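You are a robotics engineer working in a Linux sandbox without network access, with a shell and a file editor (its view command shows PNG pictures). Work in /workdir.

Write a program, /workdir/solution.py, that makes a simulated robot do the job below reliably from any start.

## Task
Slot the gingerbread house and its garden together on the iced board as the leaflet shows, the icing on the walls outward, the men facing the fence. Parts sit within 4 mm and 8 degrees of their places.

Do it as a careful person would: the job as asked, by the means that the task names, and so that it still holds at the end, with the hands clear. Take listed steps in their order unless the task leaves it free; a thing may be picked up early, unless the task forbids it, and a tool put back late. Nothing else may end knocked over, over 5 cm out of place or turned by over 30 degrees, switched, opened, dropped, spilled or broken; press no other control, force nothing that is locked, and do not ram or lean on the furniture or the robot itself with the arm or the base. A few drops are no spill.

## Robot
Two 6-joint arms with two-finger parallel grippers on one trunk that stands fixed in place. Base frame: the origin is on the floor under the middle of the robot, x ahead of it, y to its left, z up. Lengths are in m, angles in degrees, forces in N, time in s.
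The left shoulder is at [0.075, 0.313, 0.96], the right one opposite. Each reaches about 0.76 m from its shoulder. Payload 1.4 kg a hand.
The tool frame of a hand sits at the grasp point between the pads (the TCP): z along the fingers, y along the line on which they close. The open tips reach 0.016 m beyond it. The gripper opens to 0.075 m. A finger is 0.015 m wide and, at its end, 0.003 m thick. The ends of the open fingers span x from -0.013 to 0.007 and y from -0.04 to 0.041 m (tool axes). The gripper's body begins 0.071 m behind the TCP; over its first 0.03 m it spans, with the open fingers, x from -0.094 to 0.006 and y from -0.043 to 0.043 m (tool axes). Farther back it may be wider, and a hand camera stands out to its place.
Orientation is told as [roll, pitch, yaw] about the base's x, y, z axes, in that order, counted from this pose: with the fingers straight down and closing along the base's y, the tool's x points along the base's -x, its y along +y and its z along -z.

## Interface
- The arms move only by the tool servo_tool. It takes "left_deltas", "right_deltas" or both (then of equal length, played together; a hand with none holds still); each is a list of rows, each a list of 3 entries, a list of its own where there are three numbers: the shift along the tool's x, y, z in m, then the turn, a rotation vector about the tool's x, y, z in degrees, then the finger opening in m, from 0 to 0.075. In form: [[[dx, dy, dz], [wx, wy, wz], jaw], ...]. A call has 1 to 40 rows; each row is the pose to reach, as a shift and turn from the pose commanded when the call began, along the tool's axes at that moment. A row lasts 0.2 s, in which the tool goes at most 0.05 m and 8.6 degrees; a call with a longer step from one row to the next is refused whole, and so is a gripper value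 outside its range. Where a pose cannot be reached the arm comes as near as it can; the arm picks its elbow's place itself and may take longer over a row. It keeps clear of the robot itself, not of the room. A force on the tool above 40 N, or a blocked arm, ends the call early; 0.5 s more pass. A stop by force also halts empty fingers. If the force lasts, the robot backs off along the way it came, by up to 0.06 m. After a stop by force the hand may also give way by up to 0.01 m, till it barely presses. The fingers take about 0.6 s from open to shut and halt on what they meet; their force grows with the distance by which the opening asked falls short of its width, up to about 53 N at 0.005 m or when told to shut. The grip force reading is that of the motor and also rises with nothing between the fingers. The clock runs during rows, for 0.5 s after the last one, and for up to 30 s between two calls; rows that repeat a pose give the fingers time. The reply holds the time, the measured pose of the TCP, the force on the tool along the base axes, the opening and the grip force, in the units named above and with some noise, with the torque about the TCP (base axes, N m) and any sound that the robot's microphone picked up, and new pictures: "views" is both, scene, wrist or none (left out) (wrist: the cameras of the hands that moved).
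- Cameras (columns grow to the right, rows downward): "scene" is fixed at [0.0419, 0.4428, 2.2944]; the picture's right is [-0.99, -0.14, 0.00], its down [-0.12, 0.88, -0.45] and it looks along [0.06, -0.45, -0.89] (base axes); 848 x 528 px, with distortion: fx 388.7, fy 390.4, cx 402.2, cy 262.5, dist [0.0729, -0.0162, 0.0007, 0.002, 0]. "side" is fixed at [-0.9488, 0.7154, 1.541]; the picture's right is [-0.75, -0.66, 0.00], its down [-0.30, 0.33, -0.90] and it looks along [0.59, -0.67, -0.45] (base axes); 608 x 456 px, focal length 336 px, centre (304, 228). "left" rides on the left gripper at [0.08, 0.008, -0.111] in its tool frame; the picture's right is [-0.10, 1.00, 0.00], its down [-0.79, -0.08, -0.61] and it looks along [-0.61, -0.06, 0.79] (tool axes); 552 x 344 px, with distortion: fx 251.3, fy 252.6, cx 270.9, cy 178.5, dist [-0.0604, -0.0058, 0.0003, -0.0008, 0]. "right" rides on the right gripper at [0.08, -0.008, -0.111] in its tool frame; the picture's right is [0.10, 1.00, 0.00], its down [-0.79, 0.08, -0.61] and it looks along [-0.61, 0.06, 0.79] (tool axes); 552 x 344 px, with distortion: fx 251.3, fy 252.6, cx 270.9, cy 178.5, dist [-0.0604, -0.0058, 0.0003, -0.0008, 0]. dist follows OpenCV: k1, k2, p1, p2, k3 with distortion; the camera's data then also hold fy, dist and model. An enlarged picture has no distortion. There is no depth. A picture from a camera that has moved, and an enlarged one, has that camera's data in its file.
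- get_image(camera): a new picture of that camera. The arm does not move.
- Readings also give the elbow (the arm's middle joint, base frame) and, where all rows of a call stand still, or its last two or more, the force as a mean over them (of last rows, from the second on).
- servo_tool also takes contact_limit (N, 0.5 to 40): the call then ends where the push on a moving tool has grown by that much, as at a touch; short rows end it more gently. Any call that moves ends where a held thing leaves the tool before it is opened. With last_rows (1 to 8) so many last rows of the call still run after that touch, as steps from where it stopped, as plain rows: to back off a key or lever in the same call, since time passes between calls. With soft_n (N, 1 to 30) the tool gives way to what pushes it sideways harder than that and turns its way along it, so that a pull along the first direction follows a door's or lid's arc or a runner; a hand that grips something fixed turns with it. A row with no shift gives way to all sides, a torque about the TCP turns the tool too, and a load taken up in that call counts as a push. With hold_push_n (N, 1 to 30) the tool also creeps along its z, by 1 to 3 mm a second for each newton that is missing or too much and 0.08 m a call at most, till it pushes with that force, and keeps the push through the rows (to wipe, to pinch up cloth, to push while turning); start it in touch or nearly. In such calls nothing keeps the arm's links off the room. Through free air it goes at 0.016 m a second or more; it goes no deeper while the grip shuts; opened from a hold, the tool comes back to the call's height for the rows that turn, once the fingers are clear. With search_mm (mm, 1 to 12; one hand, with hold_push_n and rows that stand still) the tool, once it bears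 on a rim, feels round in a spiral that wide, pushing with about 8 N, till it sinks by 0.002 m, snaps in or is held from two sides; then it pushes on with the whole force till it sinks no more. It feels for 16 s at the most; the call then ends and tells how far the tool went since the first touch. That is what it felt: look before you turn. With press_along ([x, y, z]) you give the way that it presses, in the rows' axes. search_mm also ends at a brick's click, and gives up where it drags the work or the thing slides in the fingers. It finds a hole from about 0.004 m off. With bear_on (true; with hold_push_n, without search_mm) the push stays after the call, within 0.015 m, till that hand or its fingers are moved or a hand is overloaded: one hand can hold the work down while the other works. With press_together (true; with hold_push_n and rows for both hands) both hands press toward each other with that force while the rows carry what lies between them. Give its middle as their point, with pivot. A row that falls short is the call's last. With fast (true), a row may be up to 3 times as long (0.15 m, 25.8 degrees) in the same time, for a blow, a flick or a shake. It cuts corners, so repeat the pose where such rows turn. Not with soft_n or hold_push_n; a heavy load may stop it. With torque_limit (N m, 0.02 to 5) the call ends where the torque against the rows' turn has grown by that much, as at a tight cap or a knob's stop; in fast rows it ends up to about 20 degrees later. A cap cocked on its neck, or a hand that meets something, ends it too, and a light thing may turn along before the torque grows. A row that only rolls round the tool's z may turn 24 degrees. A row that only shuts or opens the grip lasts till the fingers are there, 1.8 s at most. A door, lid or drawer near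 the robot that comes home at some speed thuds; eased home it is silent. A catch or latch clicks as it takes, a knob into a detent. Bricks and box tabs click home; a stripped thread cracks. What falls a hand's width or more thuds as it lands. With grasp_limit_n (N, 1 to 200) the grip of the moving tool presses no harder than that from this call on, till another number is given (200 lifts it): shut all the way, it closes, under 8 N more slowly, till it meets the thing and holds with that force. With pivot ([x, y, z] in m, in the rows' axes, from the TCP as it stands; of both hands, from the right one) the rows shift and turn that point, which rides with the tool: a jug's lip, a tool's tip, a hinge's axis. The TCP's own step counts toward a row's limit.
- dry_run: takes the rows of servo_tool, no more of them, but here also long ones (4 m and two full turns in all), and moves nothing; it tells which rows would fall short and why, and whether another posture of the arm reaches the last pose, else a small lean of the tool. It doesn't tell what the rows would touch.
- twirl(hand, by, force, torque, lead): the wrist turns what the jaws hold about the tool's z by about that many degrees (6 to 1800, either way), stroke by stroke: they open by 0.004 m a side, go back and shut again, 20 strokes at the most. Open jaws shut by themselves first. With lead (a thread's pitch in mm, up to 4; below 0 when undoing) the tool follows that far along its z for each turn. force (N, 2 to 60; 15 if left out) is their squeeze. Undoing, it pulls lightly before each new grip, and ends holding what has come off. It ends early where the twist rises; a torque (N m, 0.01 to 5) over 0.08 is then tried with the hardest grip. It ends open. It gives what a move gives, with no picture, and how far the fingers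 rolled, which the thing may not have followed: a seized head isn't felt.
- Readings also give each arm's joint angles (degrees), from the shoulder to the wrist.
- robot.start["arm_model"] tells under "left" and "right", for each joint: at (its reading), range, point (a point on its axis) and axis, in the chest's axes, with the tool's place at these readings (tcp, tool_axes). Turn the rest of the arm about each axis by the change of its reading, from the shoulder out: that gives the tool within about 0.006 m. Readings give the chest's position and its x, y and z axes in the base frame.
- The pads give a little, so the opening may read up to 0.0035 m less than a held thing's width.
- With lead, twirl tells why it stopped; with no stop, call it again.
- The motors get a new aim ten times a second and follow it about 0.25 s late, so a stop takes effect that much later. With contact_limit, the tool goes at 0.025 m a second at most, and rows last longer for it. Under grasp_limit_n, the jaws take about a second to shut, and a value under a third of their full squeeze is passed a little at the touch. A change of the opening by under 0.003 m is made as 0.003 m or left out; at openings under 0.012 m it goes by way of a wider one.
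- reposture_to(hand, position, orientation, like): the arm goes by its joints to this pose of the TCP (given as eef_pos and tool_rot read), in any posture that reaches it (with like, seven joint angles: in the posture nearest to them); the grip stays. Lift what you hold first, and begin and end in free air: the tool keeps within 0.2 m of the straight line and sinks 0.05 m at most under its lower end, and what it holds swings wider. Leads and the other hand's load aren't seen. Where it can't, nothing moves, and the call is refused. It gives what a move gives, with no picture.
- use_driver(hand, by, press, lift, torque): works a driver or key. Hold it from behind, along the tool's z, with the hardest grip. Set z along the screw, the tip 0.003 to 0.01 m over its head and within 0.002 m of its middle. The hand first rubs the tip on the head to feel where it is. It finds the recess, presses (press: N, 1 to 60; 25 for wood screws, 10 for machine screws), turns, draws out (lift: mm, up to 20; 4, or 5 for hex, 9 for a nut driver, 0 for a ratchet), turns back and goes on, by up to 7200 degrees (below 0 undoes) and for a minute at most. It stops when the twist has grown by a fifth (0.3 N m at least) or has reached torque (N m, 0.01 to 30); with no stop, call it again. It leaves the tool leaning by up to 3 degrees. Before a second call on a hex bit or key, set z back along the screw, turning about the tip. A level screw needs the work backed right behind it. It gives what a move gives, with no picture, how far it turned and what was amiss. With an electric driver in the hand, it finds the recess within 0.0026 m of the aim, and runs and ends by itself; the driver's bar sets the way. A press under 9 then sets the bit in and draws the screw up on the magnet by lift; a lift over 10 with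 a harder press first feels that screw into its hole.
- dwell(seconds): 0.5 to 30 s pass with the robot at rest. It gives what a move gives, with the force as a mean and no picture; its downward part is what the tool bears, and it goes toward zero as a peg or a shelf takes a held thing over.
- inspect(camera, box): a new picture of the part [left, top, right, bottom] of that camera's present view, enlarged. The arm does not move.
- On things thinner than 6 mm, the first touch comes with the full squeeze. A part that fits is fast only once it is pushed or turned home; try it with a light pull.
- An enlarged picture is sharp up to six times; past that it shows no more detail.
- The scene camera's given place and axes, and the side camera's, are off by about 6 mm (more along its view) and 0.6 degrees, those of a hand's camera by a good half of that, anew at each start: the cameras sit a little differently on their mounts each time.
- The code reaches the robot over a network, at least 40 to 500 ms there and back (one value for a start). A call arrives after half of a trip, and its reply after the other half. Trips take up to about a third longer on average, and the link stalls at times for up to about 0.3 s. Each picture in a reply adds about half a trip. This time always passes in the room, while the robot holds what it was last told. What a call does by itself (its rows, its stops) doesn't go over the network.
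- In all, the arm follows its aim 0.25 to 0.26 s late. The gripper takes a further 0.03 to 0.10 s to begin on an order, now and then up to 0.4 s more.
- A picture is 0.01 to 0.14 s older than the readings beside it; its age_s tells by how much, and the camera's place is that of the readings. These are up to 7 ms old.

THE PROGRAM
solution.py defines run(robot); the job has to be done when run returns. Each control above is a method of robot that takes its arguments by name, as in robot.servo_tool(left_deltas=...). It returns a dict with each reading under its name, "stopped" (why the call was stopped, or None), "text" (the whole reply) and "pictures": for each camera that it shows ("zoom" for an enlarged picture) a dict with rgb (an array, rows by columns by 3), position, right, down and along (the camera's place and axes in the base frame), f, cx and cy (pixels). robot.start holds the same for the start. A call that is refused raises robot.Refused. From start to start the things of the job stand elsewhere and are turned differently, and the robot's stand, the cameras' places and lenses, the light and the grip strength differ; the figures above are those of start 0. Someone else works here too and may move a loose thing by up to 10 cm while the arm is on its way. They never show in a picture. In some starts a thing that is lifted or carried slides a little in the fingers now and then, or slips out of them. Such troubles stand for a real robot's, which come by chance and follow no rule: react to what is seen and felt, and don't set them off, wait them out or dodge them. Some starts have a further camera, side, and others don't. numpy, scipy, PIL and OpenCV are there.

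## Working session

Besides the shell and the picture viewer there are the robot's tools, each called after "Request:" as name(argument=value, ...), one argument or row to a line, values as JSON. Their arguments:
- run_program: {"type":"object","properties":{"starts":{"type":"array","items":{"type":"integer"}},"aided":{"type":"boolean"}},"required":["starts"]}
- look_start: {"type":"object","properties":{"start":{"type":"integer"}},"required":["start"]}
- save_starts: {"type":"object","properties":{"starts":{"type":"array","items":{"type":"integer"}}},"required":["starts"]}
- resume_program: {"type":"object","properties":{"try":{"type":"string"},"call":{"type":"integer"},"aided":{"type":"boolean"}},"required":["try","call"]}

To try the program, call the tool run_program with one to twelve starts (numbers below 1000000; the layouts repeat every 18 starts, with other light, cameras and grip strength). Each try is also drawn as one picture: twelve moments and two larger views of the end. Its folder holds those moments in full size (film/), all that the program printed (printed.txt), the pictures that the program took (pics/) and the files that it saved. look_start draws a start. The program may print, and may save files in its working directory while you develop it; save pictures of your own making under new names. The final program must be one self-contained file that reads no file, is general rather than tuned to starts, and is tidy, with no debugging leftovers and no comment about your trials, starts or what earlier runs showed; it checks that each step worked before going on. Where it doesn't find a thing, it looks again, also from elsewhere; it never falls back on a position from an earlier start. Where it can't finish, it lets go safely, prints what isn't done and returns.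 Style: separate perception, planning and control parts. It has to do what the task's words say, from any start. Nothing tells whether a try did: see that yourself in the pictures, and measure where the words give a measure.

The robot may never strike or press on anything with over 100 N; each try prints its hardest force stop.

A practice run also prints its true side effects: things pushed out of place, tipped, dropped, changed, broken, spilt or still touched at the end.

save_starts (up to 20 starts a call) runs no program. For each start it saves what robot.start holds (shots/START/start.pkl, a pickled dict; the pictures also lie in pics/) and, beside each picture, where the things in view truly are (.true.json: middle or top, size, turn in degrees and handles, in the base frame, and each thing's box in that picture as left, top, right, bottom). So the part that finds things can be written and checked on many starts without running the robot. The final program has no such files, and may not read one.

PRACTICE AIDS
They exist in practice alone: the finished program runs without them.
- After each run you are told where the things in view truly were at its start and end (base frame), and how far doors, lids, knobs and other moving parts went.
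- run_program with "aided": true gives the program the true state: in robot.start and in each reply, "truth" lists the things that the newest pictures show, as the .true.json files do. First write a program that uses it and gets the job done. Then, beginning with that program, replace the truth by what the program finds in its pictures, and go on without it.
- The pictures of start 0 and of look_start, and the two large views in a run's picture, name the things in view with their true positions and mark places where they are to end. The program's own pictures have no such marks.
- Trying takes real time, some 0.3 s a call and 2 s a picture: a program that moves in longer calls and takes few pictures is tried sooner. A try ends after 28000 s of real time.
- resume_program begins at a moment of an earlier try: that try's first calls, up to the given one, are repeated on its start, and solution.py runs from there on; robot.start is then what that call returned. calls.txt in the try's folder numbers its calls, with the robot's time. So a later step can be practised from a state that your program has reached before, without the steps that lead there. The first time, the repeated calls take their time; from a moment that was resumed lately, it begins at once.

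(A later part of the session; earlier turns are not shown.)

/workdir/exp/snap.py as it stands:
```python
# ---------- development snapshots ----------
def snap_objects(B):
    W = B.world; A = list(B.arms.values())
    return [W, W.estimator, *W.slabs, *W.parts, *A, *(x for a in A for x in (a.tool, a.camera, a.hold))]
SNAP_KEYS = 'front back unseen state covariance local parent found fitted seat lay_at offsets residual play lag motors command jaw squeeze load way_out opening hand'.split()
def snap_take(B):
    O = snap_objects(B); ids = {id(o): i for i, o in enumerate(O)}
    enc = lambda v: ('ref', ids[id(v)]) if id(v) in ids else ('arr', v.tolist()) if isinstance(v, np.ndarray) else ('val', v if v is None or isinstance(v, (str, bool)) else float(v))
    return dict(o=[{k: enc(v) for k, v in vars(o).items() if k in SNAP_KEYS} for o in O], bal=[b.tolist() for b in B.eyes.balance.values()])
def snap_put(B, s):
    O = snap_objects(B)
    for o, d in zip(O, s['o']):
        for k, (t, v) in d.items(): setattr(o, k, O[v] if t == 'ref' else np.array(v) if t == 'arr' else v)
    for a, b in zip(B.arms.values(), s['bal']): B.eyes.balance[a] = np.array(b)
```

```bash
cd /workdir && wc -l src/*.py exp/*.py && cat exp.sh
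```

```text
   221 src/a_geometry.py
   205 src/b_kit.py
   129 src/b_robot.py
   353 src/c_perception.py
   297 src/d_world.py
   263 src/e_planning.py
   269 src/f_control.py
   293 src/g_job.py
    35 exp/e1.py
    30 exp/e2.py
    10 exp/e3.py
    13 exp/keep.py
    37 exp/off.py
    95 exp/sim.py
    14 exp/snap.py
   105 exp/trace.py
    15 exp/yaws.py
  2384 total
#!/bin/bash
# usage: exp.sh [file.py]  -> solution.py = src/[a-y] + tracing + file (may redefine main(B))
cat src/[a-y]_*.py exp/snap.py exp/trace.py $1 > solution.py
```

```bash
cd /workdir && cat src/a_geometry.py src/b_kit.py
```

```text
"""Build the gingerbread house and its garden on the iced board, in the leaflet's order.

Parts of this file: geometry, the kit's shapes, perception, planning, control, and the job.
Lengths are in metres and angles in radians, except where a name or comment says mm or degrees.
"""
import functools

import cv2
import numpy as np
from scipy.spatial.transform import Rotation

# ======================================================================================
# Geometry
# ======================================================================================

MM = 1e-3
DEG = np.pi / 180
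UP = np.array([0.0, 0.0, 1.0])
FINGERS_DOWN = np.diag([-1.0, 1.0, -1.0, 1.0])


class Setback(Exception):
    """A step did not work out."""


class Unseen(Setback):
    """A thing is not where it should be."""

    def __init__(self, thing):
        super().__init__(f"the {thing.name} is not to be seen")
        self.thing = thing


def pose(x=0.0, y=0.0, z=0.0, yaw=0.0, pitch=0.0, roll=0.0):
    """4 x 4 pose from a place and from turns about the fixed x (roll), y (pitch) and z (yaw) axes."""
    T = np.eye(4)
    T[:3, :3] = Rotation.from_euler("xyz", [roll, pitch, yaw]).as_matrix()
    T[:3, 3] = x, y, z
    return T


def placed(x, y, z=0.0, yaw=0.0):
    """The same for a level pose in millimetres and degrees."""
    return pose(x * MM, y * MM, z * MM, yaw * DEG)


def inverse(T):
    out = np.eye(4)
    out[:3, :3] = T[:3, :3].T
    out[:3, 3] = -T[:3, :3].T @ T[:3, 3]
    return out


def apply(T, points):
    """Points moved by one pose, or by each of an array of poses."""
    if T.ndim == 2:
        return np.asarray(points) @ T[:3, :3].T + T[:3, 3]
    return points @ T[:, :3, :3].transpose(0, 2, 1) + T[:, None, :3, 3]


def from_step(step):
    """Pose from six numbers: a shift and a rotation vector."""
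    T = np.eye(4)
    T[:3, :3] = Rotation.from_rotvec(step[3:]).as_matrix()
    T[:3, 3] = step[:3]
    return T


def to_step(T):
    return np.r_[T[:3, 3], Rotation.from_matrix(T[:3, :3]).as_rotvec()]


def gap(A, B):
    """The step that leads from pose A to pose B, in A's axes."""
    return to_step(inverse(A) @ B)


def blend(A, B, share):
    return A @ from_step(gap(A, B) * share)


def shifted(T, shift):
    out = T.copy()
    out[..., :3, 3] += shift
    return out


def yaw_of(T):
    return np.arctan2(T[1, 0], T[0, 0])


def wrap(angle):
    return (angle + np.pi) % (2 * np.pi) - np.pi


def unit(v):
    return v / np.maximum(np.linalg.norm(v, axis=-1, keepdims=True), 1e-12)


def spread(shift_mm, turn_deg):
    """Six standard deviations of a pose, each given as one number or as three."""
    return np.r_[np.ones(3) * shift_mm * MM, np.ones(3) * turn_deg * DEG]


class Prism:
    """A flat outline with holes (mm), drawn out along one axis from `low` to `high` (mm)."""

    AXES = {"z": np.eye(3), "y": np.array([[1.0, 0, 0], [0, 0, 1], [0, 1, 0]]),
            "x": np.array([[0.0, 1, 0], [0, 0, 1], [1, 0, 0]])}

    def __init__(self, outline, holes, axis, low, high, colour):
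        self.rings = [self._wound(outline, 1)] + [self._wound(hole, -1) for hole in holes]
        self.axes = self.AXES[axis]
        self.low, self.high, self.colour = low * MM, high * MM, colour
        self.starts = np.vstack(self.rings)
        self.sides = np.vstack([np.roll(ring, -1, 0) - ring for ring in self.rings])
        self.box = np.array([[*self.starts.min(0), self.low], [*self.starts.max(0), self.high]])

    @staticmethod
    def _wound(ring, sense):
        ring = np.array(ring, float) * MM
        after = np.roll(ring, -1, 0)
        area = np.sum(ring[:, 0] * after[:, 1] - ring[:, 1] * after[:, 0])
        return ring if area * sense > 0 else ring[::-1]

    def edges(self):
        """Each convex edge as (start, end, normal of one face, normal of the other, is a hole's edge)."""
        for number, ring in enumerate(self.rings):
            after = np.roll(ring, -1, 0)
            along = unit(after - ring)
            normals = np.c_[along[:, 1], -along[:, 0], np.zeros(len(ring))]
            for i in range(len(ring)):
                found = [([*ring[i], level], [*after[i], level], cap * UP, normals[i])
                         for level, cap in ((self.low, -1), (self.high, 1))]
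                if np.cross(normals[i - 1], normals[i])[2] > 1e-3:
                    found.append(([*ring[i], self.low], [*ring[i], self.high], normals[i - 1], normals[i]))
                for edge in found:
                    yield (*(np.array(edge) @ self.axes), number > 0)

    def _covers(self, flat):
        """Whether points of the outline's plane lie on the material."""
        rel = flat[:, None, :] - self.starts
        rise = self.sides[:, 1]
        spans = (rel[..., 1] < 0) != (rel[..., 1] < rise)
        left = rel[..., 0] < self.sides[:, 0] * rel[..., 1] / np.where(rise == 0, 1, rise)
        return (spans & left).sum(1) % 2 == 1

    def hides(self, eye, points):
        """Whether the prism lies between the eye and each point."""
        eye, rays = self.axes @ eye, (points - eye) @ self.axes.T
        ends = (self.box[:, None, :] - eye) / np.where(np.abs(rays) < 1e-9, 1e-9, rays)
        enter, leave = np.maximum(ends.min(0).max(1), 0), np.minimum(ends.max(0).min(1), 1)
        hidden = enter < leave
        if hidden.any():
            first = eye[:2] + rays[hidden, :2] * enter[hidden, None]
            run = rays[hidden, :2] * (leave - enter)[hidden, None]
            rel = self.starts - first[:, None, :]
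            det = run[:, None, 0] * self.sides[:, 1] - run[:, None, 1] * self.sides[:, 0]
            det = np.where(np.abs(det) < 1e-15, 1e-15, det)
            on_run = (rel[..., 0] * self.sides[:, 1] - rel[..., 1] * self.sides[:, 0]) / det
            on_side = (rel[..., 0] * run[:, None, 1] - rel[..., 1] * run[:, None, 0]) / det
            crosses = ((on_run >= 0) & (on_run <= 1) & (on_side >= 0) & (on_side <= 1)).any(1)
            hidden[hidden] = crosses | self._covers(first + run / 2)
        return hidden

    def distance(self, points):
        """How far each point is from the prism; negative inside."""
        local = points @ self.axes.T
        rel = local[:, None, :2] - self.starts
        share = np.clip((rel * self.sides).sum(2) / (self.sides ** 2).sum(1), 0, 1)
        flat = np.linalg.norm(rel - share[..., None] * self.sides, axis=2).min(1)
        flat = np.where(self._covers(local[:, :2]), -flat, flat)
        deep = np.maximum(self.low - local[:, 2], local[:, 2] - self.high)
        return np.hypot(np.maximum(flat, 0), np.maximum(deep, 0)) + np.minimum(np.maximum(flat, deep), 0)


class Shape:
    """Prisms that make one rigid thing, with points strung along its edges for matching to pictures."""

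    def __init__(self, *prisms, spacing=1.0):
        self.prisms = prisms
        rows, colours = [], []
        for prism in prisms:
            for start, end, first, second, in_hole in prism.edges():
                length = np.linalg.norm(end - start)
                count = max(1, int(length / (spacing * MM)))
                for k in range(count):
                    share = (k + 0.5) / count
                    rows.append(np.r_[start + (end - start) * share, (end - start) / length, first, second,
                                      in_hole, min(share, 1 - share) * length, length / count])
                    colours.append(prism.colour)
        rows = np.array(rows)
        self.points, self.along, self.first, self.second = (rows[:, k:k + 3] for k in (0, 3, 6, 9))
        self.in_hole, self.to_corner, self.pitch = rows[:, 12] > 0, rows[:, 13], rows[:, 14]
        self.colours = np.array(colours)
        corners = np.vstack([prism.box @ prism.axes for prism in prisms])
        self.box = np.array([corners.min(0), corners.max(0)])
        self.sparse = self.points[::max(1, len(self.points) // 150)]

    def distance(self, points):
        return np.min([prism.distance(points) for prism in self.prisms], axis=0)


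class Body:
    """A frame that hangs on another frame (or on the robot's base), with a shape if it is a thing."""

    def __init__(self, name, shape=None, local=None, parent=None):
        self.name, self.shape, self.parent = name, shape, parent
        self.local = np.eye(4) if local is None else local

    @property
    def world(self):
        return self.local if self.parent is None else self.parent.world @ self.local

    def hangs_on(self, other):
        return self is other or (self.parent is not None and self.parent.hangs_on(other))

    def hang_on(self, parent):
        """Change the parent without moving."""
        world = self.world
        self.parent, self.local = parent, world if parent is None else inverse(parent.world) @ world


# ======================================================================================
# The kit: shapes of its parts, and their places in the racks and on the board (mm)
# ======================================================================================
# A biscuit's frame: origin in the middle of its foot, x along it, z up, icing toward -y.
# The board's frame: origin in the middle of its top, x along it, the fence toward -y.
# A rack's frame: origin on its top under the gable, axes as those of the biscuits in it.

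WHITE, WOOD, GINGER, RED, GREEN, CANDY, BLACK = range(7)
THICK = 7.0
SLOT = 8.0
SLOT_DEPTH = 12.0
ROOF_PITCH = 40 * DEG
APEX = 125.0


def mirrored(half):
    return [*half, *((-x, y) for x, y in half[::-1] if x != 0)]


def rectangle(x, y, width, depth):
    return [(x + a * width / 2, y + b * depth / 2) for a, b in ((-1, -1), (1, -1), (1, 1), (-1, 1))]


def arc(x, y, radius, first=0, last=345, count=24):
    return [(x + radius * np.cos(a), y + radius * np.sin(a)) for a in np.linspace(first, last, count) * DEG]


def biscuit(half, holes=(), colour=GINGER):
    return Shape(Prism(mirrored(half), holes, "y", -THICK / 2, THICK / 2, colour))


def on_slope(down, out):
    """The point of a gable's outline that lies so far down from its apex and so far out from its slope."""
    cos, sin = np.cos(ROOF_PITCH), np.sin(ROOF_PITCH)
    return down * cos + out * sin, APEX - down * sin + out * cos


def gable(holes):
    peg = [on_slope(*p) for p in ((30.5, 0), (30.5, 7), (28, 10), (21, 10), (18.5, 7), (18.5, 0))]
    return biscuit([(55, 0), (56, 2), (56, 78), (44.2, 87.9), (44.2, 48), (35.8, 48), (35.8, 84), (34.5, 96),
                    *peg, (0, APEX)], holes)


def rack_shape(side, slots):
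    holes = [arc(side * x, y, 6.7) if length is None else rectangle(side * x, y, length, SLOT)
             for x, y, length in slots]
    return Shape(Prism(rectangle(side * 45, -110, 240, 280), holes, "z", -17, 0, WOOD))


DOOR_GABLE = gable([mirrored([(12, 12), *arc(0, 47, 12, 0, 90, 4)[:-1], (0, 59)])])
WINDOW_GABLE = gable([])
WALL = biscuit([(30.6, 0), (31.8, 4), (31.8, 36), (40.2, 36), (40.2, 4), (41.4, 0), (52, 0), (52, 72)])
DOOR = biscuit([(11.5, 0), (12.5, 2), *arc(0, 44.5, 12.5, 0, 90, 5)[:-1], (0, 57)], colour=RED)
SHORT_TREE = biscuit([(13, 0), (14, 2), (14, 20), (28, 20), (17.5, 44), (22.5, 44), (12, 68), (5.4, 68),
                      (4.2, 64), (4.2, 44)], colour=GREEN)
TALL_TREE = biscuit([(4.2, 32), (4.2, 4), (5.4, 0), (14, 0), (14, 8), (28, 8), (17.5, 32), (22.5, 32), (12, 56),
                     (17, 56), (0, 86)], colour=GREEN)
MAN = biscuit([(15, 0), (16, 2), (16, 16), (14.5, 18), (9.5, 42), (20, 42), (24, 45), (25, 49), (24, 53), (20, 56),
               (6, 56), *arc(0, 66.5, 11.5, -40, 90, 7)[:-1], (0, 78)], [[(-3, 17), (3, 17), (0, 27)]])
FENCE = biscuit([(37, 0), (38, 2), (38, 36), (28.5, 46), (19, 36), (9.5, 46), (0, 36)])
POST = Shape(Prism(arc(0, 0, 6), [], "z", 0, 60, CANDY))
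RIDGE_STICK = Shape(Prism(arc(0, 0, 6), [], "x", -50, 50, CANDY))
# A roof's frame: origin in the middle of its underside, x toward the eave, y along the ridge.
ROOF_HOLE, KNOB = -20.0, -5.0
ROOF = Shape(Prism(rectangle(0, 0, 86, 112), [rectangle(ROOF_HOLE, y, 14.3, 9.2) for y in (-36, 36)], "z", 0, THICK,
                   GINGER),
             Prism(arc(KNOB, 0, 10), [], "z", THICK, 20, RED), Prism(arc(KNOB, 0, 8), [], "z", 20, 23, RED))

BOARD_SLOTS = [(0, 76, 113.4, SLOT), (0, 4, 113.4, SLOT), (19, -17, SLOT, 26.2), (-108, 35, 29.2, SLOT),
               (108, 20, 33.2, SLOT), (-70, -45, 33.2, SLOT), (-88, -90, 77.4, SLOT), (88, -90, 77.4, SLOT)]
BOARD = Shape(Prism([p for x, y, a in ((128, 98, 0), (-128, 98, 90), (-128, -98, 180), (128, -98, 270))
                     for p in arc(x, y, 12, a, a + 90, 4)],
                    [rectangle(*slot) for slot in BOARD_SLOTS] + [arc(x, -90, 6.7) for x in (-28, 28)],
                    "z", -SLOT_DEPTH, 0, WHITE))
RACK_SLOTS = [(0, 0, 114), (0, -60, 106), (115, -60, 33.2), (-15, -115, 78), (135, -115, None), (115, 0, 29.5)]
RACKS = {"left": rack_shape(1, RACK_SLOTS + [(70, -115, 26.5)]), "right": rack_shape(-1, RACK_SLOTS)}


# Where the fingers can pinch a slab to slide it: x, y, the width between them, and how high their tips are.
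BOARD_HANDLES = [(0, 40, 64, -9), (-40, 40, 64, -9), (40, 40, 64, -9), (-70, -67.5, 37, -9), (-70, -102, 16, -9),
                 (70, -102, 16, -9)]
RACK_HANDLES = [(5, -115, THICK, 8), (30, -30, 52, -9), (5, -87.5, 47, -9)]


class Slab(Body):
    """The board or a rack: it lies loose on the table, its top `height` above it."""

    def __init__(self, name, shape, height, handles):
        super().__init__(name, shape)
        self.height, self.handles = height * MM, np.array(handles) * MM
        self.found, self.lay_at = False, None

    def covers(self, point):
        local = apply(inverse(self.world), point)[:2]
        return bool(((local > self.shape.box[0, :2]) & (local < self.shape.box[1, :2])).all())


class Slant:
    """A way into an opening: one corner of the foot goes first, set back from its place, and is then slid up to
    one side of the opening after another. Each slide is given by its heading, the corner's distance from the
    part's middle that way, the setback, and the angle by which the part leans that way."""

    def __init__(self, *slides):
        heading, reach, setback, lean = np.array(slides, float).reshape(-1, 4).T[..., None]
        self.ways = np.c_[np.cos(heading * DEG), np.sin(heading * DEG), 0 * heading]
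        self.corner, self.setbacks = (self.ways * reach * MM).sum(0), self.ways * setback * MM
        self.turn = (np.cross(UP, self.ways) * lean * DEG).sum(0)


def corners_first(foot):
    """The four slants of a biscuit with a foot of this half width."""
    tip = np.arctan(1.75 / foot) / DEG + 1
    return [Slant((across, THICK / 2, 3.5, 8), (along, foot, 2.5, tip)) for across in (90, 270) for along in (0, 180)]


class Kind:
    """How one kind of part is held and put in (mm, degrees).

    spots: where (x, z) the fingers may take it; width and squeeze: what is then between them, and with what force.
    headings, tilt: turns of the hand about the part's z, and its greatest lean. The fingers keep `room` from other
    things; below 0 their tips may graze what the part lies on. turns, rolls: turns about its z and its x that leave
    it as it was. It comes down along its z: it is clear of everything `rise` above its place, and meets its
    opening `entry` above it, at one of the `slants`. play: the spread of its pose when it is in its place.
    """

    def __init__(self, shape, spots, slants=(Slant(),), width=THICK, squeeze=25, headings=(0, 180), tilt=55, room=1,
                 turns=(0,), rolls=(0,), rise=22, entry=SLOT_DEPTH, play=((0.5, 0.5, 0.4), (2, 0.4, 0.5))):
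        self.shape, self.slants, self.squeeze, self.play = shape, slants, squeeze, spread(*map(np.array, play))
        self.width, self.room, self.rise, self.entry = width * MM, room * MM, rise * MM, entry * MM
        self.turns = np.array([pose(yaw=turn * DEG, roll=roll * DEG) for turn in turns for roll in rolls])
        self.grips = np.array([placed(x, 0, z, heading) @ pose(pitch=lean * DEG) @ FINGERS_DOWN
                               for x, z in spots for heading in headings for lean in range(-tilt, tilt + 1, 5)])
        self.lying = [self._lying(turn) for turn in ((0,) if shape in (ROOF, RIDGE_STICK) else (90, -90)[:3 - len(turns[:2])])]
        self.bearings = np.arange(0, 180 if shape in (POST, RIDGE_STICK) else 360, 10) * DEG

    def _lying(self, roll):
        """The part's pose when it lies, rolled by so much, on the middle of a level frame."""
        T = pose(roll=roll * DEG)
        corners = apply(T, self.shape.box)
        return shifted(T, -np.r_[corners[:, :2].mean(0), corners[:, 2].min()])


class Part(Body):
    """A piece of the kit. `home` is its place in its hand's rack and `goal` its place on the board, where it may
    rest on other parts. `seat` is the place in which it now sits, if any."""

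    def __init__(self, name, kind, hand, home, goal, rests_on=()):
        super().__init__(name, kind.shape)
        self.kind, self.hand, self.goal, self.rests_on = kind, hand, goal, rests_on
        self.lies = self.shape in (ROOF, RIDGE_STICK)
        self.home = placed(SIDES[hand] * home[0], *home[1:])
        self.found = self.fitted = False
        self.seat = None if self.lies else self.home

    @property
    def middle(self):
        return apply(self.world, self.shape.box.mean(0))

    def place(self):
        """Its goal, moved along with the parts that it rests on."""
        point = apply(self.goal, np.array([0, 0, 0 if self.lies else 0.03]))
        moves = [apply(each.local @ inverse(each.seat), point) - point for each in self.rests_on if each.fitted]
        return shifted(self.goal, np.mean(moves or [0 * point], axis=0) * [1, 1, 0])


def kit_parts():
    """All parts, in the order in which the leaflet puts them together."""
    either_way, any_way, foot = (0, 180), range(0, 360, 15), -SLOT_DEPTH
    door_gable, window_gable = (Kind(shape, [(0, 113)], corners_first(55)) for shape in (DOOR_GABLE, WINDOW_GABLE))
    wall = Kind(WALL, [(0, 66), (-12, 66), (12, 66)], [Slant((90, 0, 2.5, 0))], rise=94, entry=76,
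                play=((0.8, 0.6, 0.6), (1.2, 0.6, 0.6)))
    door = Kind(DOOR, [(0, 52), (-5, 52), (5, 52), (-9, 50), (9, 50)], corners_first(11.5), turns=either_way)
    roof = Kind(ROOF, [(KNOB, 23)], width=20, squeeze=10, headings=any_way, tilt=40, rise=24, entry=10,
                play=((1.2, 2.5, 0.8), (0.7, 1.2, 0.8)))
    stick = Kind(RIDGE_STICK, [(x, 11) for x in (0, -16, 16, -32, 32)], width=12, tilt=30, room=-2.5, turns=either_way,
                 rolls=(0, -10, 10, -20, 20), rise=20, entry=4, play=((3, 1, 1), (0, 1, 1)))
    short_tree = Kind(SHORT_TREE, [(0, 48)], corners_first(13), turns=either_way)
    tall_tree = Kind(TALL_TREE, [(0, 76)], turns=either_way, rise=66, entry=56, play=((0.8, 0.8, 0.5), (1.5, 1.5, 2)))
    man = Kind(MAN, [(0, 68)], corners_first(15))
    fence = Kind(FENCE, [(0, 35)], corners_first(37), turns=either_way)
    post = Kind(POST, [(0, 52)], [Slant((heading, 6, 3, 14)) for heading in range(0, 360, 45)], width=12,
                headings=any_way, tilt=30, turns=any_way, play=((0.5, 0.5, 1), (2.5, 2.5, 0)))
    slope = placed(0, 0, APEX + foot) @ pose(pitch=ROOF_PITCH) @ placed(24.5 - ROOF_HOLE, 0)
    gables = [Part("door gable", door_gable, "left", (0, 0, foot), placed(0, 4, foot)),
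              Part("window gable", window_gable, "right", (0, 0, foot), placed(0, 76, foot, 180))]
    roofs = [Part("left roof", roof, "left", (0, -190, 0, 0), placed(0, 40, 0, 180) @ slope, gables),
             Part("right roof", roof, "right", (0, -190, 0, 0), placed(0, 40) @ slope, gables)]
    trunk = Part("short tree", short_tree, "left", (115, 0, foot), placed(-108, 35, foot))
    return [
        *gables,
        Part("left wall", wall, "left", (0, -60, foot), placed(-40, 40, 0, -90), gables),
        Part("right wall", wall, "right", (0, -60, foot), placed(40, 40, 0, 90), gables),
        Part("door", door, "left", (70, -115, foot), placed(19, -17, foot, 90)),
        *roofs,
        Part("ridge stick", stick, "right", (115, -195, 6, 90), placed(0, 40, APEX + foot + 7, 90)),
        trunk,
        Part("tall tree", tall_tree, "right", (115, 0, foot), placed(-108, 35, 0, 90), [trunk]),
        Part("left man", man, "left", (115, -60, foot), placed(-70, -45, foot)),
        Part("right man", man, "right", (115, -60, foot), placed(108, 20, foot)),
        Part("left fence", fence, "left", (-15, -115, foot), placed(-88, -90, foot)),
        Part("right fence", fence, "right", (-15, -115, foot), placed(88, -90, foot)),
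        Part("left post", post, "left", (135, -115, foot), placed(-28, -90, foot)),
        Part("right post", post, "right", (135, -115, foot), placed(28, -90, foot))]
```

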